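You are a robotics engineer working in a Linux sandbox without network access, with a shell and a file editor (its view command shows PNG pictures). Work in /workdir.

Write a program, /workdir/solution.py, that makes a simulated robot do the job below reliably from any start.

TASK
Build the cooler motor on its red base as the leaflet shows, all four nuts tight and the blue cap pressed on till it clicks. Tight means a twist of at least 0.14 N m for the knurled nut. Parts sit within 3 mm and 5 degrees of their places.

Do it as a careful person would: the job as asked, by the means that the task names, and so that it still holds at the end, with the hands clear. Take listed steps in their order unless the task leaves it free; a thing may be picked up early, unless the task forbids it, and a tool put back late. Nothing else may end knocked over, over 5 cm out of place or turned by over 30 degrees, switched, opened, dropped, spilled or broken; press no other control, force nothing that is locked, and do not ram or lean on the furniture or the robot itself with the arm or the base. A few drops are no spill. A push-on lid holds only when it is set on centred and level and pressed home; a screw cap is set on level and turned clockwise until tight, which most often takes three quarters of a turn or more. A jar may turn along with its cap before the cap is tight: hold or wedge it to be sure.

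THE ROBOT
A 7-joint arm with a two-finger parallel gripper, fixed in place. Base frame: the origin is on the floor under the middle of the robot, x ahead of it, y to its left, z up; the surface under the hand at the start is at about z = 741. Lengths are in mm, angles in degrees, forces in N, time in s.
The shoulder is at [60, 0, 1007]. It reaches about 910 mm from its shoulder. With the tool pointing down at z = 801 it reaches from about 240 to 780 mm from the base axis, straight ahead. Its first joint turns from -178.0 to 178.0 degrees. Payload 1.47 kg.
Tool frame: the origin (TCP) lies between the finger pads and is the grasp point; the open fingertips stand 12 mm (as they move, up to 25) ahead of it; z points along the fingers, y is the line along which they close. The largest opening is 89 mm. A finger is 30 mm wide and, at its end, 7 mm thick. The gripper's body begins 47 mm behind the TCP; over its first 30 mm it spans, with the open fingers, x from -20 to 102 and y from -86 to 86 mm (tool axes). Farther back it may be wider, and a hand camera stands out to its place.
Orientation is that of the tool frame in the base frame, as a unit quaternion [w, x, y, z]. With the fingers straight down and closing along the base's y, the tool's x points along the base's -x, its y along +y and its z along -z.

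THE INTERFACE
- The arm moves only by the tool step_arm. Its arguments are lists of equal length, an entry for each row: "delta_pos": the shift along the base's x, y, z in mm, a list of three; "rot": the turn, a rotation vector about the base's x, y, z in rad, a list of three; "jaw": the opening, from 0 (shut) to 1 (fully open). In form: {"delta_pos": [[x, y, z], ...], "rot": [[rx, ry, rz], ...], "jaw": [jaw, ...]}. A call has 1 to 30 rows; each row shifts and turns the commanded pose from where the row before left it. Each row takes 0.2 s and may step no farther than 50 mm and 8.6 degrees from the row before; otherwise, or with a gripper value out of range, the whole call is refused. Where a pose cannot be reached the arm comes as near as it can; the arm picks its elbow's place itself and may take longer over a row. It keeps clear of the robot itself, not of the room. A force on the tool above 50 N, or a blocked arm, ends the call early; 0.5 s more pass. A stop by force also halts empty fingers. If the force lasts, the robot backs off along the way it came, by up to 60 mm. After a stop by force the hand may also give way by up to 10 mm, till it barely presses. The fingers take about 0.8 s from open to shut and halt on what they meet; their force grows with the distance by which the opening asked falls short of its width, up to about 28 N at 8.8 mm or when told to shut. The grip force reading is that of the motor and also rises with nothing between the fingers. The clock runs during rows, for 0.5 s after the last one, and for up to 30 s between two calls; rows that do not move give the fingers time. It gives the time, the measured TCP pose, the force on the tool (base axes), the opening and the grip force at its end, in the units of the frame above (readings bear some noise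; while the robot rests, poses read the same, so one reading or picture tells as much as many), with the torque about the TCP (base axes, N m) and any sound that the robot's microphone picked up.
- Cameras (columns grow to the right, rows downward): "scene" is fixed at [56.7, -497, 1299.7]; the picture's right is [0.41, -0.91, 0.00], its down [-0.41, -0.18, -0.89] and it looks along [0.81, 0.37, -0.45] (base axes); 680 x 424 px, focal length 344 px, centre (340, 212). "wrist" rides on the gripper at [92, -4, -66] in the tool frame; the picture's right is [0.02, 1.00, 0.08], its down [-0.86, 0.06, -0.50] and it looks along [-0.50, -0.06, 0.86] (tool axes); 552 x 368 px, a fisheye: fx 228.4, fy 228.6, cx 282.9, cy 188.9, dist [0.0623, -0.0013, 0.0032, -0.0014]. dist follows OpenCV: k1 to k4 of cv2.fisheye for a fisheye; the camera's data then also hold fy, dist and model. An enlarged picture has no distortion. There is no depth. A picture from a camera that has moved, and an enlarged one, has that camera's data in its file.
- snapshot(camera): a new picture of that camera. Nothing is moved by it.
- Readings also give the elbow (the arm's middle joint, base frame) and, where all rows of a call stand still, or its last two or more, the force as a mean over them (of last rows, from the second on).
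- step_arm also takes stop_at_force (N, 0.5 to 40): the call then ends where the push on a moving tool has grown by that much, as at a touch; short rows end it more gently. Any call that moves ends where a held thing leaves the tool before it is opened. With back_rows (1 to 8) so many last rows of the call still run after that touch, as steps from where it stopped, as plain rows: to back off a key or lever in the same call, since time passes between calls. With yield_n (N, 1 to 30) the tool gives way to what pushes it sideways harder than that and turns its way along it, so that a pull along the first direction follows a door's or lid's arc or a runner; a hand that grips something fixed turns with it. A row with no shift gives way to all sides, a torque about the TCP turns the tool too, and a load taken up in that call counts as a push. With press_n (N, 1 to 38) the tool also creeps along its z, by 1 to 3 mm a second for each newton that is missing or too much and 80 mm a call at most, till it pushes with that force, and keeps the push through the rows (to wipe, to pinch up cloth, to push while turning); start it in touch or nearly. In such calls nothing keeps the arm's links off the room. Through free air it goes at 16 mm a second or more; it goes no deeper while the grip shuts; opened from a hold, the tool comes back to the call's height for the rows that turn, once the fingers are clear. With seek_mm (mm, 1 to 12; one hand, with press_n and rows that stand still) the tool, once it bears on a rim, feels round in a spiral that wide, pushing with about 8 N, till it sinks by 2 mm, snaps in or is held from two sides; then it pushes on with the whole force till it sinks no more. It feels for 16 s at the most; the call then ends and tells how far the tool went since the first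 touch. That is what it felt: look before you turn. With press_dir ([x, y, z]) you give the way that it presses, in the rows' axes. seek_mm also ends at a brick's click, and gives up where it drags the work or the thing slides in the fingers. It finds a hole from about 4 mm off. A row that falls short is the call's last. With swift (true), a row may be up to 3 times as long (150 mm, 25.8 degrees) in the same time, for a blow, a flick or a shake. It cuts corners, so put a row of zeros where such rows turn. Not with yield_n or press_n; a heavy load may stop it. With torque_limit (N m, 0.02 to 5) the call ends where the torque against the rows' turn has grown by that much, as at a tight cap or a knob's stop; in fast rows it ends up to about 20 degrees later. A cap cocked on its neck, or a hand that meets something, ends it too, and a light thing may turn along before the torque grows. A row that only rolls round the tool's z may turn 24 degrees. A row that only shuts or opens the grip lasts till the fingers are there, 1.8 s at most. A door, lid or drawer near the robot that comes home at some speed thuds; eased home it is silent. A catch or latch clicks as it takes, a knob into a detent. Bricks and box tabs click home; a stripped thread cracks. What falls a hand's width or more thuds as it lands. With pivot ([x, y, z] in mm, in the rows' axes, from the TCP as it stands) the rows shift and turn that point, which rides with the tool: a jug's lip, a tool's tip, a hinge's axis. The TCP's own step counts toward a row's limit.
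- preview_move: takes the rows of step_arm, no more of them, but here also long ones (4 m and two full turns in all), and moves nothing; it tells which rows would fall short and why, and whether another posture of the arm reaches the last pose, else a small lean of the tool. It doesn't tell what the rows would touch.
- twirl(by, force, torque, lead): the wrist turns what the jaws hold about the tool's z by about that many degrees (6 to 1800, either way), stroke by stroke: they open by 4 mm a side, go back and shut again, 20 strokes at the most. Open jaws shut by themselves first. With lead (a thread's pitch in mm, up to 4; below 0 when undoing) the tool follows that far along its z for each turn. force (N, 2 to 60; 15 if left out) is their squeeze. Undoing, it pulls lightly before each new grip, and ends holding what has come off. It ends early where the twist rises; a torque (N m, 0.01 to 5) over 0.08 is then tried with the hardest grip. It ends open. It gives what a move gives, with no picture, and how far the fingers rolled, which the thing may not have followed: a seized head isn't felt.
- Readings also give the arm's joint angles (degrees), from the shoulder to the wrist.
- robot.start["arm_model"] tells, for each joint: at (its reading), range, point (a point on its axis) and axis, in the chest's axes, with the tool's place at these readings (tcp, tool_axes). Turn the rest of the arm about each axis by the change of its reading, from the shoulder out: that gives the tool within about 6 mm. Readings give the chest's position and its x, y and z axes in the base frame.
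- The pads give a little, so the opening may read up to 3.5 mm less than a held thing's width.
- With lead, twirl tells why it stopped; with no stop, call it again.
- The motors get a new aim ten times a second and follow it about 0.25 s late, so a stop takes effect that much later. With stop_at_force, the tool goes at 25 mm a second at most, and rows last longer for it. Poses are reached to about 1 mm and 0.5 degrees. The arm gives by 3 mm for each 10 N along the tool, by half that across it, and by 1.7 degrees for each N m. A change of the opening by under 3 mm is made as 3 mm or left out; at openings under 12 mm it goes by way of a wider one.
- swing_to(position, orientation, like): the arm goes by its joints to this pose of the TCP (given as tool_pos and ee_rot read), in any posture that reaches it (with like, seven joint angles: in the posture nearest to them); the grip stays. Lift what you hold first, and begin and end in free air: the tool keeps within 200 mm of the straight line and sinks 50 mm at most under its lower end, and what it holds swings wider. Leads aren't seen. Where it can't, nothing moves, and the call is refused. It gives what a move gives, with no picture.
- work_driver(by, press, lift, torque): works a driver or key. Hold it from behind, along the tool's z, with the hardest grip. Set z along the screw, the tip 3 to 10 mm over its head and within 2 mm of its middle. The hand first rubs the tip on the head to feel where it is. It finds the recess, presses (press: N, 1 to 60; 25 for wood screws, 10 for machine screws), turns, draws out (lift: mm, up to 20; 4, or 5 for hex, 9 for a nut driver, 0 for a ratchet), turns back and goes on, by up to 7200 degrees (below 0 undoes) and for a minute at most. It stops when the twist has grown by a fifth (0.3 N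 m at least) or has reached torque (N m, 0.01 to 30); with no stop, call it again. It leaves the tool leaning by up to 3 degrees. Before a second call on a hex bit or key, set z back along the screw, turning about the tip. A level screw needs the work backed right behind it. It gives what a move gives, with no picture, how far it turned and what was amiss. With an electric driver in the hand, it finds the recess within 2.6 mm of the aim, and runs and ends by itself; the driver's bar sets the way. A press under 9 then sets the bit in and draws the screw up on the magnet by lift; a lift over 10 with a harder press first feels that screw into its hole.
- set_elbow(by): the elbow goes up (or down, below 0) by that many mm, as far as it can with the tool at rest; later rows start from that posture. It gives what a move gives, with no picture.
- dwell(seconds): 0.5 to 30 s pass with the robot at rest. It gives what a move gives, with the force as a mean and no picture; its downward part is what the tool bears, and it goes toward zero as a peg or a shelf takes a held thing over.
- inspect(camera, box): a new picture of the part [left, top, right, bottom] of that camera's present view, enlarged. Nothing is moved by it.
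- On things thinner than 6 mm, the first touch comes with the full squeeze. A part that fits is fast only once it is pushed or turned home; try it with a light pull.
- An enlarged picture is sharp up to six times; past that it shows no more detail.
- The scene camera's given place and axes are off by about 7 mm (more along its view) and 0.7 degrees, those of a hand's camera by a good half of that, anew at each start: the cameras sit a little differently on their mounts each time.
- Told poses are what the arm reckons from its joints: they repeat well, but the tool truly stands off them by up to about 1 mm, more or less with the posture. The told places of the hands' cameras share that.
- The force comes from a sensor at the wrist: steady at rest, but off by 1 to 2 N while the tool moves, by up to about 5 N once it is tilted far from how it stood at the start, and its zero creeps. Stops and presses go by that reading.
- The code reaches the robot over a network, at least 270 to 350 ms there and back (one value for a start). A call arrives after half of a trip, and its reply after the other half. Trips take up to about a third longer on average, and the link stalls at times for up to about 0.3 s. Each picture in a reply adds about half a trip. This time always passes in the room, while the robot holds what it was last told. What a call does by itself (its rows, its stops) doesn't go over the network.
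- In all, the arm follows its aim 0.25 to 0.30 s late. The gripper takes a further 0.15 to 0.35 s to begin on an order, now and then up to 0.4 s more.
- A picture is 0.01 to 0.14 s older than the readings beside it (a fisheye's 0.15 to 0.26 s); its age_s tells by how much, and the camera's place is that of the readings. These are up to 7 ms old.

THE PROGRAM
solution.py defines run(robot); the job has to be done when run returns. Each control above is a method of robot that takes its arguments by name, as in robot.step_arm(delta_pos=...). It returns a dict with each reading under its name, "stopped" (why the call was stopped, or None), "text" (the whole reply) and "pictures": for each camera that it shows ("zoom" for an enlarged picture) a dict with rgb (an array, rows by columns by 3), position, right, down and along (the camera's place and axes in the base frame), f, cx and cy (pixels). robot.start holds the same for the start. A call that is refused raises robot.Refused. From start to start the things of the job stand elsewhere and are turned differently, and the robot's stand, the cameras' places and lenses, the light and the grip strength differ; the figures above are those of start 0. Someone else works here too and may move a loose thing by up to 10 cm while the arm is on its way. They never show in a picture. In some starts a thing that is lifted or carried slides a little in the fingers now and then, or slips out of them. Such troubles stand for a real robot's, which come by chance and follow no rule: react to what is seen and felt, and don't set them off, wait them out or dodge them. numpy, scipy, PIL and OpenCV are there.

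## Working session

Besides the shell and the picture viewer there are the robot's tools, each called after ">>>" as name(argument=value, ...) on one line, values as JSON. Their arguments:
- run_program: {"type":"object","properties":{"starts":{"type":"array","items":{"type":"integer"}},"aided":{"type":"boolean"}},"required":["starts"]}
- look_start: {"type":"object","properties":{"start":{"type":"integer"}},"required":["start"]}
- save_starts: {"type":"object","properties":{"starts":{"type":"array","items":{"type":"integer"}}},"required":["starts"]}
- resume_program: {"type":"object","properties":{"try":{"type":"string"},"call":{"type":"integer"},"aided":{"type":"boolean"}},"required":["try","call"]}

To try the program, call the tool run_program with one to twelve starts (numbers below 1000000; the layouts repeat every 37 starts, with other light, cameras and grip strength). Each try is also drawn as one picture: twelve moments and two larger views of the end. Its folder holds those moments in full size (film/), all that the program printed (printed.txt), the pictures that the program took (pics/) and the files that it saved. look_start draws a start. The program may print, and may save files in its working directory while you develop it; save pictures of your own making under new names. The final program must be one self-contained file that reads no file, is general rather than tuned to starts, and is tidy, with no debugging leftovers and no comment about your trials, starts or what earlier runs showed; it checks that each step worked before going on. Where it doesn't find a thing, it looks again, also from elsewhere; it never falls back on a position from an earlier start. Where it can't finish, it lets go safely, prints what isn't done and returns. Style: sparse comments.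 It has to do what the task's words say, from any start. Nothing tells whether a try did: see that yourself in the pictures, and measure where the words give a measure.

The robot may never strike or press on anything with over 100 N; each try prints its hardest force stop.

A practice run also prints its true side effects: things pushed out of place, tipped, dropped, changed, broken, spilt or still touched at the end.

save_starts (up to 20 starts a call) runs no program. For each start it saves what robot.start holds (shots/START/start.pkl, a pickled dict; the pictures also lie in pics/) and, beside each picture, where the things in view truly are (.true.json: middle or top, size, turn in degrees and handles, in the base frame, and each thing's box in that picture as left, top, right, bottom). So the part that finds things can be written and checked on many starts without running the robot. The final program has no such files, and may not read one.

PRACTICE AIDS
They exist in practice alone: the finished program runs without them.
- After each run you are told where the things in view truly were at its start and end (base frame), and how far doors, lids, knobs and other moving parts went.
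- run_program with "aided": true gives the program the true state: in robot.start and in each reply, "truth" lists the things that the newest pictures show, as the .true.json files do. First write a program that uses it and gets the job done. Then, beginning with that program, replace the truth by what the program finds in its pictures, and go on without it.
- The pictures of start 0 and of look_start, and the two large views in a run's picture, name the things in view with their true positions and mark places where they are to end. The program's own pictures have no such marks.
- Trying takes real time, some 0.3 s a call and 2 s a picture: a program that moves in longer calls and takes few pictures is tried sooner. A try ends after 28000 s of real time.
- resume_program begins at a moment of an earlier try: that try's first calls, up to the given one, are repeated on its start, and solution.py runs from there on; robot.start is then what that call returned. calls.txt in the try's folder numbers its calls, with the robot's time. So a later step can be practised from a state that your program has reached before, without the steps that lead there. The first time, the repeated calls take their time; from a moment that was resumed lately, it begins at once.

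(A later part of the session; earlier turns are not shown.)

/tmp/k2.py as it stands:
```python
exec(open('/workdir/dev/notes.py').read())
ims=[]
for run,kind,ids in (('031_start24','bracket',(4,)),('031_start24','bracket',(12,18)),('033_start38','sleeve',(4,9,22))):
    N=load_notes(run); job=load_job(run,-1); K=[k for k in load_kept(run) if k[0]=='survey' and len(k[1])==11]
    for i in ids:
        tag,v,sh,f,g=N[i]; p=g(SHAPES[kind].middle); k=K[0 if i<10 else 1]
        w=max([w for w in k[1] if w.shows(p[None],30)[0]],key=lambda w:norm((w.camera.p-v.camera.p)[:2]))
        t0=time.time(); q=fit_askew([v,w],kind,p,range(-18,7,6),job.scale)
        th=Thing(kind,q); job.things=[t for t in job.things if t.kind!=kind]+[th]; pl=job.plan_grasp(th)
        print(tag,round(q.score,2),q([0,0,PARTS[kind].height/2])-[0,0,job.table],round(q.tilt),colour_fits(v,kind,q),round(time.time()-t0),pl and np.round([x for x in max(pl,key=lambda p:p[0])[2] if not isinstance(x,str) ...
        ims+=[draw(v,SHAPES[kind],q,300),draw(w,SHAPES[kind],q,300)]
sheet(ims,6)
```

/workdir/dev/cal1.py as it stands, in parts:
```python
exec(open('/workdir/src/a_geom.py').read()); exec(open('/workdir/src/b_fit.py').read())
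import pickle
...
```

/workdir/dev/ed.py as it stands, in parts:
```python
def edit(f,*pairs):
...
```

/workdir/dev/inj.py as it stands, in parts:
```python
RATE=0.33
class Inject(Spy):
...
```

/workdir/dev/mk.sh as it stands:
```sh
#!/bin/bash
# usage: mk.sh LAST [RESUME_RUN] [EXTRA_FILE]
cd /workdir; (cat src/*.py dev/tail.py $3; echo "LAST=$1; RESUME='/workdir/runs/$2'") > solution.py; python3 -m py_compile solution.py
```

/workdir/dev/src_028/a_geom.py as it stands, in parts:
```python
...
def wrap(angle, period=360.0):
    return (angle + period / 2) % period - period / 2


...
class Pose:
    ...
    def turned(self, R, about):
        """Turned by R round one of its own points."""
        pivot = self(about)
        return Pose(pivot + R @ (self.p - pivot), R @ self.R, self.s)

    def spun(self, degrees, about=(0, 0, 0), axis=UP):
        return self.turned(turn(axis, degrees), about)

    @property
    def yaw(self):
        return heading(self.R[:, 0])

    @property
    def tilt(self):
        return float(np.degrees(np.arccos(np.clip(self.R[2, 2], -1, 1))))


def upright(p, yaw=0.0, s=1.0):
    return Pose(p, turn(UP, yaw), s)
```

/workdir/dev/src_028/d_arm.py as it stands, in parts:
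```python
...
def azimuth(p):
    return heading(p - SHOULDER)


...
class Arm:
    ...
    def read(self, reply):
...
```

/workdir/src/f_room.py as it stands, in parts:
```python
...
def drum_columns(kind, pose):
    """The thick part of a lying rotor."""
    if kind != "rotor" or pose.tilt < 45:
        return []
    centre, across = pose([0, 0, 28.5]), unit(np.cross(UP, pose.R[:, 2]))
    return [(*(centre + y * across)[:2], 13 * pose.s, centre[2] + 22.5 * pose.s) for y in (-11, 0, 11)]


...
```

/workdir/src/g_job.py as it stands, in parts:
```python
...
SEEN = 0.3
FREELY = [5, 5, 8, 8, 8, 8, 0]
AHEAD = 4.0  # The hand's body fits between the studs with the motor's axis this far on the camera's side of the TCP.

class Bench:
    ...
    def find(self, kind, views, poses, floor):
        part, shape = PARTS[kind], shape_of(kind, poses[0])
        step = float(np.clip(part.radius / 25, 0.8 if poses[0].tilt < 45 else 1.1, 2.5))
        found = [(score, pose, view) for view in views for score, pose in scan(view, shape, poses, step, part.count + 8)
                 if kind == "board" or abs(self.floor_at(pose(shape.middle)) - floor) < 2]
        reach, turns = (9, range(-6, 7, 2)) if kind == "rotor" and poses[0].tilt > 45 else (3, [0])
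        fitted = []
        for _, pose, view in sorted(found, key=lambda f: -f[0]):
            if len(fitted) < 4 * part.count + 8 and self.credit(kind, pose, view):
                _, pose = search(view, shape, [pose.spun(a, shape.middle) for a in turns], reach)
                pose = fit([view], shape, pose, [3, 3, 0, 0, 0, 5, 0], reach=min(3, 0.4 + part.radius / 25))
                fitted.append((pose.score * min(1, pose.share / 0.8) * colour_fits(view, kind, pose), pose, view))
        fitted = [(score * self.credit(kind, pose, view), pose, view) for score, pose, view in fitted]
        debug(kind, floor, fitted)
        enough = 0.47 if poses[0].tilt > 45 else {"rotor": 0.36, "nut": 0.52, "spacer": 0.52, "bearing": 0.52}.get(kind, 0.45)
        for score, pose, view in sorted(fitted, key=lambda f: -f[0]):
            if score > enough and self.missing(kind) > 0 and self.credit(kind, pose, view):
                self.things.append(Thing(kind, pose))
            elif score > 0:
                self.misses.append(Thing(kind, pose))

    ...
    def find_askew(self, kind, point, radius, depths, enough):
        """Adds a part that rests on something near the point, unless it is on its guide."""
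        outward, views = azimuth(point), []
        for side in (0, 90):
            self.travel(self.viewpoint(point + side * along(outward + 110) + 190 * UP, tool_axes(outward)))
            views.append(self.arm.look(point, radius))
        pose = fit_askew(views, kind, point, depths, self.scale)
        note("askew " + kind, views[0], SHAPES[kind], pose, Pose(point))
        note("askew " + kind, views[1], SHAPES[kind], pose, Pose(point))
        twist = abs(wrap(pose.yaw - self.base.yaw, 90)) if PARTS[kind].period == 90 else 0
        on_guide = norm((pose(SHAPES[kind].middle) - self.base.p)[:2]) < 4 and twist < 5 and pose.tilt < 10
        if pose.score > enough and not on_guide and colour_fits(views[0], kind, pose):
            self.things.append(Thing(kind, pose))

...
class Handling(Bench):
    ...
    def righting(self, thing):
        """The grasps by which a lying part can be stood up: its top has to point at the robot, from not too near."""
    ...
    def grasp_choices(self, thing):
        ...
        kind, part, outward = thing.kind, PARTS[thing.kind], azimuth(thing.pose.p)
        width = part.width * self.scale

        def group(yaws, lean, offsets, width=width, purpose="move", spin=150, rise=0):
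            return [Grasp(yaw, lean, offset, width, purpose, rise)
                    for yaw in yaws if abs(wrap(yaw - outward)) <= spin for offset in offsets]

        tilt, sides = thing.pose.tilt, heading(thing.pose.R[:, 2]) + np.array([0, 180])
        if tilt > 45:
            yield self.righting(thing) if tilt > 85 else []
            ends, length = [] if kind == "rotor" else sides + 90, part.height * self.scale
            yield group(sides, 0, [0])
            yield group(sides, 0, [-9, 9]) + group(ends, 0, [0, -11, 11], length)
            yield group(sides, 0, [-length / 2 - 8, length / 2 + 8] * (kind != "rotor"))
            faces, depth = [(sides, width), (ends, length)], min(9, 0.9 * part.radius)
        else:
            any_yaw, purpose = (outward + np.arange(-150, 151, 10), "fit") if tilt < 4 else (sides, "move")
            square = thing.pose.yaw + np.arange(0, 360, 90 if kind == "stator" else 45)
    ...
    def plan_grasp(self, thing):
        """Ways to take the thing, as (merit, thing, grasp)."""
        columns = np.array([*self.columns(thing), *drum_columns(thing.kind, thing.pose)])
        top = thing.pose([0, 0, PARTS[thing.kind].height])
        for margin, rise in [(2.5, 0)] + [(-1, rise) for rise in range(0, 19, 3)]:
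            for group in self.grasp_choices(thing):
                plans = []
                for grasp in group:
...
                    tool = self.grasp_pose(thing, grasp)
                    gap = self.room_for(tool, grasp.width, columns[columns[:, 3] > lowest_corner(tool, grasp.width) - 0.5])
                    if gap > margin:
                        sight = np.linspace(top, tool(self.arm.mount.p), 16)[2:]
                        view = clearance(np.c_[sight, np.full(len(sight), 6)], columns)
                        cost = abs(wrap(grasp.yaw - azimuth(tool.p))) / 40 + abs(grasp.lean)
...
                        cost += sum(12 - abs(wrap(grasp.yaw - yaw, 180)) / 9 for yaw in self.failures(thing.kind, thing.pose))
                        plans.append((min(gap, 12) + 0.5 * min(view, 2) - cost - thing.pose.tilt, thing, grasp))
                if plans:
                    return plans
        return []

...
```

View /workdir/pics/a.png

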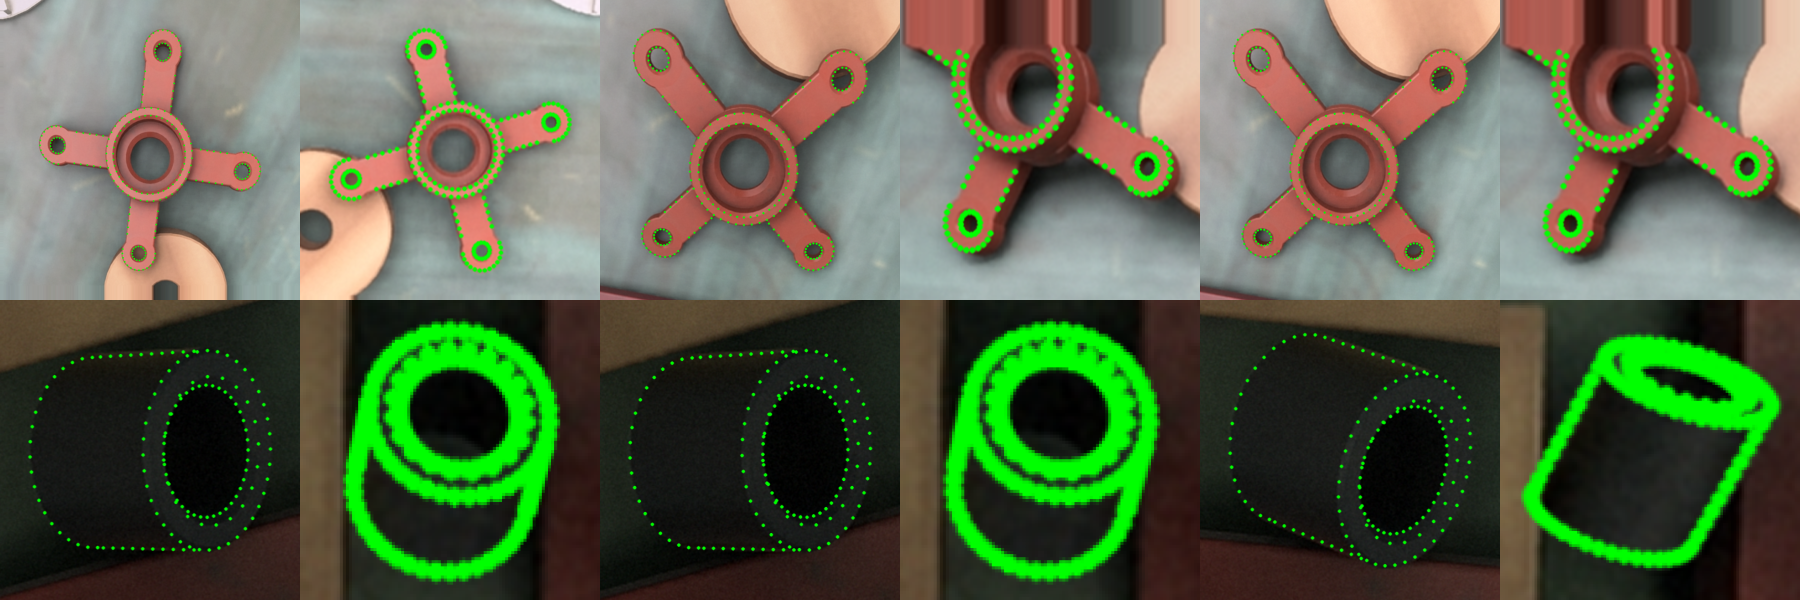

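```bash
cd /workdir && cat > /tmp/e.py <<'E'
exec(open('/workdir/dev/ed.py').read())
edit('a_geom.py','''

def upright(p''','''
    @property
    def lying(self):
        return self.tilt > 70


def upright(p''')
edit('g_job.py',
'0.8 if poses[0].tilt < 45 else 1.1','1.1 if poses[0].lying else 0.8',
'        if tilt > 45:\n            yield self.righting(thing) if tilt > 85 else []','        if thing.pose.lying:\n            yield self.righting(thing)',
'and not on_guide and','and not on_guide and not pose.lying and',
'FREELY = [5, 5, 8, 8, 8, 8, 0]\n','')
edit('f_room.py','or pose.tilt < 45:','or not pose.lying:')
E
python3 /tmp/e.py; sed -i 's/\.tilt > 45/.lying/g' src/*.py; grep -n "tilt" src/*.py | cut -c1-150; python3 /tmp/k2.py | tail -3; sed -i 's/^RATE=0.33/RATE=0.36/' dev/inj.py; dev/mk.sh 20 "" dev/inj.py
```

```text
src/a_geom.py:117:    def tilt(self):
src/a_geom.py:122:        return self.tilt > 70
src/c_shapes.py:73:# Parts that can lie on their side: tilt and height of the axis, and where along it the lowest finger corner goes.
src/c_shapes.py:74:Lying = namedtuple("Lying", "shape tilt height corner")
src/e_find.py:57:    """The pose of a part that may be tilted, from pictures from two sides; its middle is at one of the depths."""
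src/e_find.py:60:    tilts = [turn(along(a), k * step) for k in range(count) for a in np.arange(0, 360, 360 / max(6 * k, 1))]
src/e_find.py:61:    axes = [tilt @ turn(UP, yaw) for tilt in tilts for yaw in range(0, PARTS[kind].period or 1, 6)]
src/f_room.py:62:    if 20 < pose.tilt < 160:
src/g_job.py:263:                                                 turn(UP, a) @ turn((0, 1, 0), lying.tilt), self.scale) for a in turns], floor)
src/g_job.py:264:        log("things", [(t.kind, *t.pose.p[:2].round().astype(int).tolist(), round(t.pose.score, 2)) + (round(t.pose.tilt),) * (t.pose
src/g_job.py:276:        on_guide = norm((pose(SHAPES[kind].middle) - self.base.p)[:2]) < 4 and twist < 5 and pose.tilt < 10
src/g_job.py:394:        tilt, sides = thing.pose.tilt, heading(thing.pose.R[:, 2]) + np.array([0, 180])
src/g_job.py:403:            any_yaw, purpose = (outward + np.arange(-150, 151, 10), "fit") if tilt < 4 else (sides, "move")
src/g_job.py:406:                rise = -15 * np.sin(np.radians(tilt))
src/g_job.py:407:                yield group(sides[:1], -tilt, [0], rise=rise) + group(sides[1:], tilt, [0], rise=rise)
src/g_job.py:438:                        cost += (grasp.purpose == "move") * (15 + 0.7 * thing.pose.tilt + 50 * rise) - 250 * self.on_base(top)
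src/g_job.py:440:                        plans.append((min(gap, 12) + 0.5 * min(view, 2) - cost - thing.pose.tilt, thing, grasp))
src/g_job.py:458:    def in_hand(self, held, reach=1.0, tilts=(0,)):
src/g_job.py:465:            guesses = [view.tool @ held.spun(a, grip, (0, 1, 0)).shifted(depth * UP) for a in tilts]
src/g_job.py:494:        log("pick", kind, thing.pose.p, round(thing.pose.tilt), *grasp)
src/g_job.py:554:        tilt, height = LYING[kind][1:3] if lying else (0, 0)
src/g_job.py:556:        R0 = aligning(axis, turn(UP, heading(axis)) @ turn((0, 1, 0), tilt) @ UP) @ self.arm.aim.R
src/g_job.py:703:            if self.load.pose.tilt < 175:
src/g_job.py:779:        if held is None or norm(held.pose.p[:2]) > 1.5 or held.pose.tilt < 178:
spot sleeve 0.61 [626.6   61.24  13.86] 45 True 3 []
spot sleeve 0.6 [626.25  60.91  13.09] 45 True 3 []
spot sleeve 0.51 [626.65  60.95  11.58] 46 True 3 []
```

```bash
cd /workdir && cat > /tmp/e.py <<'E'
exec(open('/workdir/dev/ed.py').read())
edit('g_job.py',
'''            any_yaw, purpose = (outward + np.arange(-150, 151, 10), "fit") if tilt < 4 else (sides, "move")
''','''            any_yaw, purpose = outward + np.arange(-150, 151, 10), "fit" if tilt < 4 else "move"
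''',
'''                        cost = abs(wrap(grasp.yaw - azimuth(tool.p))) / 40 + abs(grasp.lean)
''','''                        cost = abs(wrap(grasp.yaw - azimuth(tool.p))) / 40 + abs(grasp.lean)
                        cost += 100 * abs(tool.R[:, 1] @ thing.pose.R[:, 2] * thing.pose.R[2, 2])
''')
E
python3 /tmp/e.py; export OMP_NUM_THREADS=1 OPENBLAS_NUM_THREADS=1; python3 /tmp/k2.py | tail -6; sed -n 383,447p src/g_job.py; dev/mk.sh 20 "" dev/inj.py; head -1 dev/inj.py; ls runs | tail -2
```

```text
spot bracket 0.81 [ 699.74 -218.56   15.12] 12 True 23 [290.9   0.    0.   41.9   0. ]
spot bracket 0.67 [656.76 -89.74  16.51] 14 True 23 [290.   14.2   0.   41.9  -3.7]
spot bracket 0.66 [656.7  -89.92  16.76] 14 True 23 [289.8  14.3   0.   41.9  -3.7]
spot sleeve 0.61 [626.6   61.24  13.86] 45 True 3 [ 86.4   0.  -11.   18.7   0. ]
spot sleeve 0.6 [626.25  60.91  13.09] 45 True 3 [ 86.3   0.  -11.   18.7   0. ]
spot sleeve 0.51 [626.65  60.95  11.58] 46 True 3 [106.4   0.  -11.   18.7   0. ]
        return [grasp] * bool(abs(wrap(grasp.yaw - azimuth(tool.p))) < 50 and norm((tool.p - SHOULDER)[:2]) > 560)

    def grasp_choices(self, thing):
        """Groups of grasps, the most wanted group first."""
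        kind, part, outward = thing.kind, PARTS[thing.kind], azimuth(thing.pose.p)
        width = part.width * self.scale

        def group(yaws, lean, offsets, width=width, purpose="move", spin=150, rise=0):
            return [Grasp(yaw, lean, offset, width, purpose, rise)
                    for yaw in yaws if abs(wrap(yaw - outward)) <= spin for offset in offsets]

        tilt, sides = thing.pose.tilt, heading(thing.pose.R[:, 2]) + np.array([0, 180])
        if thing.pose.lying:
            yield self.righting(thing)
            ends, length = [] if kind == "rotor" else sides + 90, part.height * self.scale
            yield group(sides, 0, [0])
            yield group(sides, 0, [-9, 9]) + group(ends, 0, [0, -11, 11], length)
            yield group(sides, 0, [-length / 2 - 8, length / 2 + 8] * (kind != "rotor"))
            faces, depth = [(sides, width), (ends, length)], min(9, 0.9 * part.radius)
        else:
            any_yaw, purpose = outward + np.arange(-150, 151, 10), "fit" if tilt < 4 else "move"
            square = thing.pose.yaw + np.arange(0, 360, 90 if kind == "stator" else 45)
            if purpose == "move" and kind in ("bracket", "fan"):
                rise = -15 * np.sin(np.radians(tilt))
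                yield group(sides[:1], -tilt, [0], rise=rise) + group(sides[1:], tilt, [0], rise=rise)
            yield group(square if part.period else any_yaw, 0, [AHEAD * (kind in ("bearing", "stator"))], purpose=purpose)
            yield group([] if part.period else any_yaw, 0, [-11, 11])
            faces, depth = [(square if kind == "stator" else any_yaw, width)], 5
        # Leaning fingers take the part at their lower corner, or else as far from it as leaves them deep enough.
        for higher in (0, depth):
            for lean, spin in LEANS:
                offset = np.sign(lean) * np.clip(higher / np.sin(np.radians(abs(lean))) - 15, -12.5, 11)
                yield [grasp for yaws, across in faces for grasp in group(yaws, lean, [offset], across, spin=spin)]

    def room_for(self, tool, width, columns):
        """The gap round the open hand at this pose; far below zero if the arm can't lift anything from there."""
        if max(stretch(tool.p, tool.R), stretch(tool.p + 75 * UP, tool.R)) > 638:
            return -100.0
        return clearance(hand_balls(tool, opening(width), self.arm.mount), columns)

    def plan_grasp(self, thing):
        """Ways to take the thing, as (merit, thing, grasp)."""
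        columns = np.array([*self.columns(thing), *drum_columns(thing.kind, thing.pose)])
        top = thing.pose([0, 0, PARTS[thing.kind].height])
        for margin, rise in [(2.5, 0)] + [(-1, rise) for rise in range(0, 19, 3)]:
            for group in self.grasp_choices(thing):
                plans = []
                for grasp in group:
                    grasp = grasp._replace(purpose="move", rise=grasp.rise + rise) if rise else grasp
                    tool = self.grasp_pose(thing, grasp)
                    gap = self.room_for(tool, grasp.width, columns[columns[:, 3] > lowest_corner(tool, grasp.width) - 0.5])
                    if gap > margin:
                        sight = np.linspace(top, tool(self.arm.mount.p), 16)[2:]
                        view = clearance(np.c_[sight, np.full(len(sight), 6)], columns)
                        cost = abs(wrap(grasp.yaw - azimuth(tool.p))) / 40 + abs(grasp.lean)
                        cost += 100 * abs(tool.R[:, 1] @ thing.pose.R[:, 2] * thing.pose.R[2, 2])
                        cost += (grasp.purpose == "move") * (15 + 0.7 * thing.pose.tilt + 50 * rise) - 250 * self.on_base(top)
                        cost += sum(12 - abs(wrap(grasp.yaw - yaw, 180)) / 9 for yaw in self.failures(thing.kind, thing.pose))
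                        plans.append((min(gap, 12) + 0.5 * min(view, 2) - cost - thing.pose.tilt, thing, grasp))
                if plans:
                    return plans
        return []

    def spot(self, thing, reach):
        """Takes a close look at a loose part and corrects its pose; gives the tool's pose at that moment."""
RATE=0.36
033_start38
034_start44
```

>>> run_program(starts=[45,46,47,48,49,50,51,52,53,54,56,80], aided=true)

```text
start 45: the program ran to its end; ended at 966 s after 461 calls; force stops 0; side effects: none; picture: runs/035_start45/film.png
truly, at the start (base frame, mm): motor base middle [655.0, 34.0, 788.0], turned -114.0 degrees; sealed bearing middle [746.0, 174.0, 740.0], turned -73.0 degrees; sealed bearing middle [733.0, 238.0, 740.0], turned -78.0 degrees; stud spacer middle [435.0, 199.0, 759.0], turned 176.0 degrees; stud spacer middle [434.0, 156.0, 759.0], turned -79.0 degrees; stud spacer middle [445.0, 120.0, 759.0], turned -99.0 degrees; stud spacer middle [425.0, 106.0, 759.0], turned -26.0 degrees; stud spacer middle [496.0, 228.0, 759.0], turned -67.0 degrees; stud spacer middle [485.0, 188.0, 759.0], turned -85.0 degrees; stud spacer middle [468.0, 131.0, 759.0], turned 36.0 degrees; stud spacer middle [481.0, 105.0, 759.0], turned -159.0 degrees; rewound stator middle [482.0, -56.0, 756.0], turned -105.0 degrees; motor rotor middle [632.0, -189.0, 801.0], turned 2.0 degrees; bearing bracket middle [728.0, -109.0, 742.0], turned -94.0 degrees; shaft sleeve middle [711.0, 352.0, 744.0], turned -102.0 degrees; cooling fan middle [795.0, -237.0, 746.0], turned -78.0 degrees
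truly, at the end (base frame, mm): motor base middle [655.0, 34.0, 788.0], turned -114.0 degrees; sealed bearing middle [655.0, 34.0, 759.0], turned -142.0 degrees; sealed bearing middle [733.0, 238.0, 740.0], turned -78.0 degrees; stud spacer middle [569.0, 99.0, 741.0], turned -164.0 degrees; stud spacer middle [445.0, 120.0, 759.0], turned -99.0 degrees; stud spacer middle [425.0, 106.0, 759.0], turned -26.0 degrees; stud spacer middle [471.0, 110.0, 751.0], turned -113.0 degrees; rewound stator middle [656.0, 34.0, 784.0], turned -114.0 degrees; motor rotor middle [412.0, 102.0, 758.0], turned -131.0 degrees; bearing bracket middle [728.0, -109.0, 742.0], turned -94.0 degrees; shaft sleeve middle [711.0, 352.0, 744.0], turned -102.0 degrees; cooling fan middle [795.0, -237.0, 746.0], turned -78.0 degrees; knurled nut middle [639.0, 201.0, 741.0], turned -46.0 degrees; knurled nut middle [646.0, 436.0, 741.0], turned -76.0 degrees; knurled nut middle [587.0, 331.0, 741.0], turned -121.0 degrees; knurled nut middle [666.0, 363.0, 741.0], turned -123.0 degrees

start 46: the program ran to its end; ended at 2526 s after 1224 calls; force stops 1, the hardest at 61 N; side effects: none; picture: runs/035_start46/film.png
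truly, at the start (base frame, mm): motor base middle [632.0, 70.0, 792.0], turned -74.0 degrees; sealed bearing middle [793.0, 173.0, 745.0], turned -121.0 degrees; sealed bearing middle [764.0, 136.0, 745.0], turned -81.0 degrees; stud spacer middle [497.0, 292.0, 763.0], turned -178.0 degrees; stud spacer middle [528.0, 232.0, 763.0], turned -127.0 degrees; stud spacer middle [563.0, 213.0, 763.0], turned 38.0 degrees; stud spacer middle [579.0, 176.0, 763.0], turned -166.0 degrees; stud spacer middle [539.0, 300.0, 763.0], turned 48.0 degrees; stud spacer middle [577.0, 283.0, 763.0], turned -59.0 degrees; stud spacer middle [585.0, 243.0, 763.0], turned -127.0 degrees; stud spacer middle [621.0, 205.0, 763.0], turned 81.0 degrees; rewound stator middle [590.0, -64.0, 761.0], turned -79.0 degrees; motor rotor middle [602.0, -223.0, 803.0], turned -84.0 degrees; bearing bracket middle [722.0, -90.0, 747.0], turned -65.0 degrees; shaft sleeve middle [720.0, 234.0, 749.0], turned -62.0 degrees; cooling fan middle [810.0, -215.0, 751.0], turned -85.0 degrees
truly, at the end (base frame, mm): motor base middle [631.0, 69.0, 792.0], turned -75.0 degrees; sealed bearing middle [631.0, 69.0, 833.0], turned -120.0 degrees; stud spacer middle [610.0, 32.0, 809.0], turned -153.0 degrees; stud spacer middle [593.0, 91.0, 809.0], turned -121.0 degrees; stud spacer middle [669.0, 47.0, 809.0], turned -164.0 degrees; rewound stator middle [631.0, 69.0, 788.0], turned -75.0 degrees; motor rotor middle [631.0, 70.0, 823.0], turned -37.0 degrees; bearing bracket middle [631.0, 70.0, 829.0], turned -75.0 degrees; shaft sleeve middle [629.0, 76.0, 888.0], turned -53.0 degrees; cooling fan middle [810.0, -215.0, 751.0], turned -85.0 degrees; knurled nut middle [609.0, 31.0, 834.0], turned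 110.0 degrees; knurled nut middle [593.0, 91.0, 834.0], turned 99.0 degrees; knurled nut middle [669.0, 48.0, 834.0], turned 84.0 degrees; knurled nut middle [653.0, 108.0, 834.0], turned -159.0 degrees; shaft cap middle [666.0, 270.0, 749.0], turned -57.0 degrees; peg board middle [562.0, 238.0, 750.0], turned -64.0 degrees

start 47: the program ran to its end; ended at 2961 s after 1487 calls; force stops 0; side effects: none; picture: runs/035_start47/film.png
truly, at the start (base frame, mm): motor base middle [657.0, -86.0, 782.0], turned -89.0 degrees; sealed bearing middle [797.0, -5.0, 736.0], turned -122.0 degrees; sealed bearing middle [773.0, 69.0, 736.0], turned -133.0 degrees; stud spacer middle [591.0, 149.0, 754.0], turned -80.0 degrees; stud spacer middle [566.0, 127.0, 754.0], turned 100.0 degrees; stud spacer middle [572.0, 104.0, 754.0], turned -164.0 degrees; stud spacer middle [576.0, 72.0, 754.0], turned -165.0 degrees; stud spacer middle [617.0, 173.0, 754.0], turned -5.0 degrees; stud spacer middle [617.0, 140.0, 754.0], turned 47.0 degrees; stud spacer middle [629.0, 91.0, 754.0], turned -15.0 degrees; stud spacer middle [602.0, 31.0, 754.0], turned 55.0 degrees; rewound stator middle [597.0, -225.0, 752.0], turned -63.0 degrees; motor rotor middle [448.0, -242.0, 795.0], turned 106.0 degrees; bearing bracket middle [737.0, -422.0, 738.0], turned -104.0 degrees; shaft sleeve middle [735.0, 135.0, 740.0], turned -73.0 degrees; cooling fan middle [749.0, -198.0, 742.0], turned -77.0 degrees
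truly, at the end (base frame, mm): motor base middle [656.0, -86.0, 782.0], turned -90.0 degrees; rewound stator middle [656.0, -85.0, 778.0], turned 0.0 degrees; motor rotor middle [656.0, -85.0, 812.0], turned 138.0 degrees; cooling fan middle [656.0, -86.0, 854.0], turned -54.0 degrees; knurled nut middle [625.0, -116.0, 823.0], turned 120.0 degrees; knurled nut middle [625.0, -55.0, 823.0], turned 48.0 degrees; shaft cap middle [656.0, -85.0, 873.0], turned 177.0 degrees; peg board middle [596.0, 103.0, 741.0], turned -98.0 degrees; rotor block middle [447.0, -242.0, 740.0], turned -96.0 degrees

start 48: the program ran to its end; ended at 1754 s after 840 calls; force stops 0; side effects: none; picture: runs/035_start48/film.png
truly, at the start (base frame, mm): motor base middle [630.0, -57.0, 802.0], turned -93.0 degrees; sealed bearing middle [761.0, -87.0, 755.0], turned -127.0 degrees; sealed bearing middle [814.0, 76.0, 755.0], turned -112.0 degrees; stud spacer middle [574.0, 274.0, 773.0], turned -171.0 degrees; stud spacer middle [584.0, 217.0, 773.0], turned 89.0 degrees; stud spacer middle [554.0, 154.0, 773.0], turned 130.0 degrees; stud spacer middle [565.0, 124.0, 773.0], turned 179.0 degrees; stud spacer middle [611.0, 247.0, 773.0], turned -70.0 degrees; stud spacer middle [626.0, 190.0, 773.0], turned 117.0 degrees; stud spacer middle [599.0, 165.0, 773.0], turned 121.0 degrees; stud spacer middle [583.0, 140.0, 773.0], turned 81.0 degrees; rewound stator middle [602.0, -194.0, 771.0], turned -88.0 degrees; motor rotor middle [615.0, -317.0, 816.0], turned -14.0 degrees; bearing bracket middle [723.0, -248.0, 757.0], turned -83.0 degrees; shaft sleeve middle [769.0, 143.0, 759.0], turned -103.0 degrees; cooling fan middle [702.0, -374.0, 761.0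], turned -107.0 degrees
truly, at the end (base frame, mm): motor base middle [630.0, -57.0, 802.0], turned -93.0 degrees; sealed bearing middle [814.0, 76.0, 755.0], turned -112.0 degrees; stud spacer middle [597.0, -87.0, 820.0], turned 96.0 degrees; stud spacer middle [658.0, -13.0, 776.0], turned 155.0 degrees; stud spacer middle [663.0, -27.0, 776.0], turned -146.0 degrees; stud spacer middle [660.0, -91.0, 820.0], turned 44.0 degrees; stud spacer middle [664.0, -27.0, 820.0], turned 84.0 degrees; rewound stator middle [630.0, -57.0, 798.0], turned -93.0 degrees; motor rotor middle [630.0, -57.0, 834.0], turned 166.0 degrees; bearing bracket middle [723.0, -248.0, 757.0], turned -83.0 degrees; shaft sleeve middle [769.0, 143.0, 759.0], turned -103.0 degrees; cooling fan middle [702.0, -374.0, 761.0], turned -107.0 degrees; knurled nut middle [738.0, -39.0, 756.0], turned -71.0 degrees; knurled nut middle [828.0, 230.0, 756.0], turned -103.0 degrees; knurled nut middle [706.0, 49.0, 756.0], turned -72.0 degrees; knurled nut middle [704.0, 153.0, 756.0], turned -55.0 degrees

start 49: the program ran to its end; ended at 2360 s after 1213 calls; force stops 0; side effects: none; picture: runs/035_start49/film.png
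truly, at the start (base frame, mm): motor base middle [669.0, 57.0, 789.0], turned -56.0 degrees; sealed bearing middle [746.0, 163.0, 744.0], turned -79.0 degrees; sealed bearing middle [743.0, 242.0, 744.0], turned -70.0 degrees; stud spacer middle [427.0, 239.0, 761.0], turned -46.0 degrees; stud spacer middle [435.0, 211.0, 761.0], turned 166.0 degrees; stud spacer middle [466.0, 165.0, 761.0], turned -69.0 degrees; stud spacer middle [464.0, 130.0, 761.0], turned -105.0 degrees; stud spacer middle [483.0, 266.0, 761.0], turned 96.0 degrees; stud spacer middle [478.0, 227.0, 761.0], turned 81.0 degrees; stud spacer middle [502.0, 213.0, 761.0], turned -112.0 degrees; stud spacer middle [511.0, 140.0, 761.0], turned -116.0 degrees; rewound stator middle [453.0, -53.0, 759.0], turned -109.0 degrees; motor rotor middle [512.0, -270.0, 802.0], turned -148.0 degrees; bearing bracket middle [726.0, -153.0, 746.0], turned -78.0 degrees; shaft sleeve middle [818.0, 240.0, 747.0], turned -80.0 degrees; cooling fan middle [743.0, -286.0, 749.0], turned -99.0 degrees
truly, at the end (base frame, mm): motor base middle [668.0, 57.0, 789.0], turned -57.0 degrees; sealed bearing middle [668.0, 57.0, 830.0], turned -112.0 degrees; stud spacer middle [677.0, 100.0, 807.0], turned -165.0 degrees; stud spacer middle [626.0, 66.0, 764.0], turned -124.0 degrees; stud spacer middle [677.0, 100.0, 764.0], turned 37.0 degrees; stud spacer middle [660.0, 15.0, 807.0], turned 163.0 degrees; stud spacer middle [626.0, 66.0, 807.0], turned -135.0 degrees; rewound stator middle [668.0, 58.0, 785.0], turned -57.0 degrees; motor rotor middle [669.0, 57.0, 820.0], turned -84.0 degrees; bearing bracket middle [668.0, 57.0, 826.0], turned -57.0 degrees; shaft sleeve middle [818.0, 240.0, 747.0],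 turned -80.0 degrees; cooling fan middle [743.0, -286.0, 749.0], turned -99.0 degrees; knurled nut middle [660.0, 15.0, 831.0], turned -170.0 degrees; knurled nut middle [711.0, 49.0, 831.0], turned -165.0 degrees; knurled nut middle [677.0, 100.0, 831.0], turned 125.0 degrees; shaft cap middle [602.0, 169.0, 747.0], turned -98.0 degrees

start 50: the program ran to its end; ended at 2017 s after 939 calls; force stops 0; side effects: none; picture: runs/035_start50/film.png
truly, at the start (base frame, mm): motor base middle [626.0, -47.0, 799.0], turned -57.0 degrees; sealed bearing middle [757.0, 94.0, 752.0], turned -115.0 degrees; sealed bearing middle [753.0, 171.0, 752.0], turned -87.0 degrees; stud spacer middle [577.0, 291.0, 770.0], turned 19.0 degrees; stud spacer middle [553.0, 221.0, 770.0], turned 76.0 degrees; stud spacer middle [543.0, 187.0, 770.0], turned -26.0 degrees; stud spacer middle [523.0, 152.0, 770.0], turned -161.0 degrees; stud spacer middle [617.0, 259.0, 770.0], turned 103.0 degrees; stud spacer middle [616.0, 192.0, 770.0], turned -9.0 degrees; stud spacer middle [592.0, 204.0, 770.0], turned 104.0 degrees; stud spacer middle [569.0, 156.0, 770.0], turned -38.0 degrees; rewound stator middle [562.0, -178.0, 768.0], turned -85.0 degrees; motor rotor middle [523.0, -323.0, 811.0], turned -91.0 degrees; bearing bracket middle [701.0, -203.0, 754.0], turned -105.0 degrees; shaft sleeve middle [675.0, 211.0, 756.0], turned -101.0 degrees; cooling fan middle [702.0, -403.0, 758.0], turned -101.0 degrees
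truly, at the end (base frame, mm): motor base middle [626.0, -48.0, 799.0], turned -57.0 degrees; sealed bearing middle [753.0, 171.0, 752.0], turned -87.0 degrees; stud spacer middle [635.0, -3.0, 817.0], turned -149.0 degrees; stud spacer middle [602.0, -15.0, 765.0], turned 139.0 degrees; stud spacer middle [616.0, -91.0, 817.0], turned 122.0 degrees; stud spacer middle [669.0, -57.0, 817.0], turned -36.0 degrees; rewound stator middle [625.0, -48.0, 795.0], turned -56.0 degrees; motor rotor middle [625.0, -48.0, 831.0], turned -23.0 degrees; bearing bracket middle [701.0, -203.0, 754.0], turned -105.0 degrees; shaft sleeve middle [675.0, 211.0, 756.0], turned -101.0 degrees; cooling fan middle [702.0, -403.0, 758.0], turned -101.0 degrees; knurled nut middle [679.0, 102.0, 753.0], turned -98.0 degrees; knurled nut middle [731.0, 42.0, 753.0], turned -62.0 degrees; knurled nut middle [710.0, 168.0, 753.0], turned -91.0 degrees; knurled nut middle [737.0, 232.0, 753.0], turned -105.0 degrees; shaft cap middle [859.0, 227.0, 756.0], turned -72.0 degrees

start 51: the program ran to its end; ended at 1819 s after 952 calls; force stops 0; side effects: none; picture: runs/035_start51/film.png
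truly, at the start (base frame, mm): motor base middle [652.0, -13.0, 782.0], turned -133.0 degrees; sealed bearing middle [753.0, 54.0, 736.0], turned -87.0 degrees; sealed bearing middle [773.0, 153.0, 736.0], turned -85.0 degrees; stud spacer middle [621.0, 275.0, 754.0], turned 25.0 degrees; stud spacer middle [616.0, 246.0, 754.0], turned -174.0 degrees; stud spacer middle [610.0, 192.0, 754.0], turned 91.0 degrees; stud spacer middle [628.0, 174.0, 754.0], turned 178.0 degrees; stud spacer middle [688.0, 268.0, 754.0], turned 74.0 degrees; stud spacer middle [659.0, 266.0, 754.0], turned 99.0 degrees; stud spacer middle [662.0, 198.0, 754.0], turned 3.0 degrees; stud spacer middle [655.0, 150.0, 754.0], turned -111.0 degrees; rewound stator middle [485.0, -142.0, 752.0], turned -98.0 degrees; motor rotor middle [583.0, -254.0, 795.0], turned -123.0 degrees; bearing bracket middle [606.0, -144.0, 738.0], turned -95.0 degrees; shaft sleeve middle [880.0, 188.0, 740.0], turned -80.0 degrees; cooling fan middle [700.0, -299.0, 742.0], turned -78.0 degrees
truly, at the end (base frame, mm): motor base middle [652.0, -13.0, 782.0], turned -133.0 degrees; rewound stator middle [652.0, -13.0, 778.0], turned -133.0 degrees; motor rotor middle [652.0, -13.0, 813.0], turned -140.0 degrees; bearing bracket middle [652.0, -13.0, 819.0], turned -133.0 degrees; cooling fan middle [652.0, -13.0, 855.0], turned -43.0 degrees; knurled nut middle [653.0, -57.0, 824.0], turned -12.0 degrees; knurled nut middle [608.0, -15.0, 824.0], turned 87.0 degrees; shaft cap middle [652.0, -13.0, 874.0], turned -156.0 degrees; rotor block middle [583.0, -254.0, 740.0], turned -68.0 degrees; peg board middle [651.0, 226.0, 741.0], turned -94.0 degrees

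start 52: the program ran to its end; ended at 2752 s after 1420 calls; force stops 0; side effects: none; picture: runs/035_start52/film.png
truly, at the start (base frame, mm): motor base middle [655.0, -28.0, 801.0], turned -77.0 degrees; sealed bearing middle [800.0, 149.0, 755.0], turned -89.0 degrees; sealed bearing middle [669.0, 206.0, 755.0], turned -83.0 degrees; stud spacer middle [503.0, 196.0, 773.0], turned -1.0 degrees; stud spacer middle [505.0, 160.0, 773.0], turned 152.0 degrees; stud spacer middle [519.0, 137.0, 773.0], turned 27.0 degrees; stud spacer middle [506.0, 92.0, 773.0], turned -44.0 degrees; stud spacer middle [520.0, 237.0, 773.0], turned -36.0 degrees; stud spacer middle [528.0, 177.0, 773.0], turned -74.0 degrees; stud spacer middle [543.0, 121.0, 773.0], turned 165.0 degrees; stud spacer middle [576.0, 118.0, 773.0], turned 95.0 degrees; rewound stator middle [521.0, -180.0, 770.0], turned -116.0 degrees; motor rotor middle [593.0, -306.0, 815.0], turned -84.0 degrees; bearing bracket middle [825.0, -267.0, 756.0], turned -92.0 degrees; shaft sleeve middle [653.0, 327.0, 758.0], turned -139.0 degrees; cooling fan middle [695.0, -166.0, 760.0], turned -91.0 degrees
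truly, at the end (base frame, mm): motor base middle [655.0, -28.0, 801.0], turned -77.0 degrees; rewound stator middle [655.0, -28.0, 797.0], turned -77.0 degrees; motor rotor middle [655.0, -28.0, 833.0], turned -40.0 degrees; bearing bracket middle [655.0, -28.0, 839.0], turned -77.0 degrees; cooling fan middle [655.0, -28.0, 876.0], turned -77.0 degrees; knurled nut middle [679.0, 9.0, 844.0], turned -57.0 degrees; knurled nut middle [632.0, -66.0, 844.0], turned -85.0 degrees; knurled nut middle [617.0, -5.0, 844.0], turned -34.0 degrees; shaft cap middle [655.0, -28.0, 896.0], turned -115.0 degrees; peg board middle [530.0, 159.0, 759.0], turned -78.0 degrees

start 53: the program ran to its end; ended at 3086 s after 1533 calls; force stops 0; side effects: none; picture: runs/035_start53/film.png
truly, at the start (base frame, mm): motor base middle [609.0, 69.0, 786.0], turned -110.0 degrees; sealed bearing middle [783.0, 228.0, 740.0], turned -82.0 degrees; sealed bearing middle [804.0, 134.0, 740.0], turned -48.0 degrees; stud spacer middle [493.0, 388.0, 758.0], turned -179.0 degrees; stud spacer middle [507.0, 324.0, 758.0], turned -70.0 degrees; stud spacer middle [483.0, 289.0, 758.0], turned 104.0 degrees; stud spacer middle [473.0, 263.0, 758.0], turned 37.0 degrees; stud spacer middle [564.0, 368.0, 758.0], turned -177.0 degrees; stud spacer middle [552.0, 302.0, 758.0], turned -119.0 degrees; stud spacer middle [520.0, 270.0, 758.0], turned 96.0 degrees; stud spacer middle [519.0, 230.0, 758.0], turned 135.0 degrees; rewound stator middle [542.0, -97.0, 756.0], turned -75.0 degrees; motor rotor middle [526.0, -227.0, 800.0], turned -82.0 degrees; bearing bracket middle [759.0, 15.0, 742.0], turned -129.0 degrees; shaft sleeve middle [683.0, 375.0,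 744.0], turned -101.0 degrees; cooling fan middle [723.0, -193.0, 746.0], turned -67.0 degrees
truly, at the end (base frame, mm): motor base middle [608.0, 70.0, 786.0], turned -110.0 degrees; sealed bearing middle [608.0, 70.0, 828.0], turned -88.0 degrees; rewound stator middle [608.0, 70.0, 783.0], turned -110.0 degrees; motor rotor middle [608.0, 70.0, 818.0], turned 60.0 degrees; bearing bracket middle [608.0, 70.0, 824.0], turned -110.0 degrees; shaft sleeve middle [608.0, 70.0, 841.0], turned -152.0 degrees; cooling fan middle [765.0, -36.0, 746.0], turned -127.0 degrees; knurled nut middle [568.0, 51.0, 829.0], turned 158.0 degrees; knurled nut middle [627.0, 29.0, 829.0], turned 20.0 degrees; knurled nut middle [589.0, 110.0, 829.0], turned -7.0 degrees; knurled nut middle [648.0, 88.0, 829.0], turned -129.0 degrees; shaft cap middle [623.0, 310.0, 744.0], turned -71.0 degrees; rotor block middle [526.0, -224.0, 744.0], turned -107.0 degrees; peg board middle [519.0, 310.0, 745.0], turned -104.0 degrees

start 54: the program ran to its end; ended at 3220 s after 1621 calls; force stops 0; side effects: none; picture: runs/035_start54/film.png
truly, at the start (base frame, mm): motor base middle [599.0, -96.0, 787.0], turned -87.0 degrees; sealed bearing middle [717.0, 19.0, 740.0], turned -78.0 degrees; sealed bearing middle [701.0, 235.0, 740.0], turned -106.0 degrees; stud spacer middle [608.0, 184.0, 759.0], turned -162.0 degrees; stud spacer middle [596.0, 149.0, 759.0], turned 4.0 degrees; stud spacer middle [610.0, 107.0, 759.0], turned 61.0 degrees; stud spacer middle [586.0, 60.0, 759.0], turned 83.0 degrees; stud spacer middle [663.0, 181.0, 759.0], turned 128.0 degrees; stud spacer middle [635.0, 167.0, 759.0], turned 158.0 degrees; stud spacer middle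 [646.0, 124.0, 759.0], turned -161.0 degrees; stud spacer middle [644.0, 90.0, 759.0], turned 123.0 degrees; rewound stator middle [457.0, -185.0, 756.0], turned -98.0 degrees; motor rotor middle [595.0, -326.0, 801.0], turned -34.0 degrees; bearing bracket middle [654.0, -233.0, 742.0], turned -82.0 degrees; shaft sleeve middle [744.0, 87.0, 744.0], turned -109.0 degrees; cooling fan middle [726.0, -352.0, 746.0], turned -85.0 degrees
truly, at the end (base frame, mm): motor base middle [599.0, -98.0, 787.0], turned -88.0 degrees; stud spacer middle [567.0, -67.0, 761.0], turned -98.0 degrees; stud spacer middle [568.0, -131.0, 761.0], turned 29.0 degrees; stud spacer middle [630.0, -65.0, 761.0], turned 64.0 degrees; stud spacer middle [630.0, -65.0, 806.0], turned 165.0 degrees; stud spacer middle [569.0, -130.0, 806.0], turned 172.0 degrees; stud spacer middle [566.0, -67.0, 806.0], turned 109.0 degrees; rewound stator middle [599.0, -98.0, 784.0], turned -88.0 degrees; motor rotor middle [599.0, -97.0, 819.0], turned 0.0 degrees; bearing bracket middle [599.0, -97.0, 826.0], turned -88.0 degrees; cooling fan middle [599.0, -97.0, 862.0], turned -45.0 degrees; knurled nut middle [630.0, -65.0, 831.0], turned 15.0 degrees; knurled nut middle [569.0, -130.0, 831.0], turned -119.0 degrees; knurled nut middle [566.0, -67.0, 831.0], turned 49.0 degrees; shaft cap middle [599.0, -97.0, 882.0], turned 13.0 degrees; peg board middle [619.0, 134.0, 745.0], turned -100.0 degrees

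start 56: the program ran to its end; ended at 2054 s after 1006 calls; force stops 0; side effects: none; picture: runs/035_start56/film.png
truly, at the start (base frame, mm): motor base middle [716.0, -21.0, 793.0], turned -95.0 degrees; sealed bearing middle [712.0, 76.0, 746.0], turned -95.0 degrees; sealed bearing middle [779.0, 162.0, 746.0], turned -79.0 degrees; stud spacer middle [603.0, 252.0, 765.0], turned 70.0 degrees; stud spacer middle [602.0, 207.0, 765.0], turned -41.0 degrees; stud spacer middle [591.0, 167.0, 765.0], turned 92.0 degrees; stud spacer middle [570.0, 121.0, 765.0], turned -61.0 degrees; stud spacer middle [642.0, 202.0, 765.0], turned 141.0 degrees; stud spacer middle [621.0, 183.0, 765.0], turned -1.0 degrees; stud spacer middle [643.0, 137.0, 765.0], turned 106.0 degrees; stud spacer middle [602.0, 117.0, 765.0], turned -122.0 degrees; rewound stator middle [486.0, -88.0, 762.0], turned -75.0 degrees; motor rotor middle [573.0, -215.0, 807.0], turned 82.0 degrees; bearing bracket middle [701.0, -190.0, 748.0], turned -88.0 degrees; shaft sleeve middle [826.0, 161.0, 750.0], turned -98.0 degrees; cooling fan middle [715.0, -329.0, 752.0], turned -139.0 degrees
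truly, at the end (base frame, mm): motor base middle [715.0, -21.0, 793.0], turned -95.0 degrees; sealed bearing middle [715.0, -21.0, 836.0], turned 33.0 degrees; stud spacer middle [744.0, -55.0, 812.0], turned 116.0 degrees; stud spacer middle [680.0, -50.0, 767.0], turned 156.0 degrees; stud spacer middle [749.0, 8.0, 812.0], turned 118.0 degrees; stud spacer middle [686.0, 14.0, 812.0], turned -33.0 degrees; stud spacer middle [744.0, -55.0, 767.0], turned 135.0 degrees; stud spacer middle [680.0, -50.0, 812.0], turned -101.0 degrees; rewound stator middle [714.0, -21.0, 789.0], turned -95.0 degrees; motor rotor middle [715.0, -21.0, 825.0], turned 100.0 degrees; bearing bracket middle [715.0, -21.0, 832.0], turned -95.0 degrees; shaft sleeve middle [826.0, 161.0, 750.0], turned -98.0 degrees; cooling fan middle [715.0, -329.0, 752.0], turned -139.0 degrees; knurled nut middle [686.0, 13.0, 837.0], turned 102.0 degrees; knurled nut middle [950.0, 289.0, 747.0], turned -90.0 degrees; knurled nut middle [749.0, 8.0, 837.0], turned 72.0 degrees

start 80: the program ran to its end; ended at 3153 s after 1431 calls; force stops 0; side effects: none; picture: runs/035_start80/film.png
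truly, at the start (base frame, mm): motor base middle [616.0, -76.0, 783.0], turned -94.0 degrees; sealed bearing middle [754.0, 53.0, 736.0], turned -98.0 degrees; sealed bearing middle [773.0, 166.0, 736.0], turned -110.0 degrees; stud spacer middle [593.0, 160.0, 754.0], turned -115.0 degrees; stud spacer middle [549.0, 131.0, 754.0], turned 38.0 degrees; stud spacer middle [556.0, 100.0, 754.0], turned 18.0 degrees; stud spacer middle [508.0, 58.0, 754.0], turned 127.0 degrees; stud spacer middle [632.0, 147.0, 754.0], turned 66.0 degrees; stud spacer middle [604.0, 102.0, 754.0], turned 137.0 degrees; stud spacer middle [570.0, 76.0, 754.0], turned 145.0 degrees; stud spacer middle [571.0, 25.0, 754.0], turned 61.0 degrees; rewound stator middle [510.0, -215.0, 752.0], turned -133.0 degrees; motor rotor middle [602.0, -412.0, 748.0], turned -139.0 degrees; bearing bracket middle [819.0, -315.0, 738.0], turned -102.0 degrees; shaft sleeve middle [826.0, 229.0, 740.0], turned -110.0 degrees; cooling fan middle [640.0, -249.0, 742.0], turned -69.0 degrees
truly, at the end (base frame, mm): motor base middle [616.0, -77.0, 783.0], turned -94.0 degrees; sealed bearing middle [617.0, -77.0, 825.0], turned -129.0 degrees; stud spacer middle [582.0, -105.0, 801.0], turned 45.0 degrees; stud spacer middle [587.0, -42.0, 801.0], turned 96.0 degrees; rewound stator middle [616.0, -77.0, 779.0], turned -95.0 degrees; motor rotor middle [616.0, -77.0, 814.0], turned 56.0 degrees; bearing bracket middle [616.0, -76.0, 821.0], turned -94.0 degrees; shaft sleeve middle [812.0, 250.0, 740.0], turned -111.0 degrees; cooling fan middle [672.0, -214.0, 742.0], turned -58.0 degrees; knurled nut middle [650.0, -48.0, 825.0], turned -179.0 degrees; knurled nut middle [582.0, -106.0, 825.0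], turned 20.0 degrees; knurled nut middle [645.0, -111.0, 825.0], turned 159.0 degrees; knurled nut middle [587.0, -43.0, 825.0], turned 163.0 degrees; shaft cap middle [732.0, 174.0, 740.0], turned -67.0 degrees; peg board middle [574.0, 112.0, 741.0], turned -118.0 degrees
```

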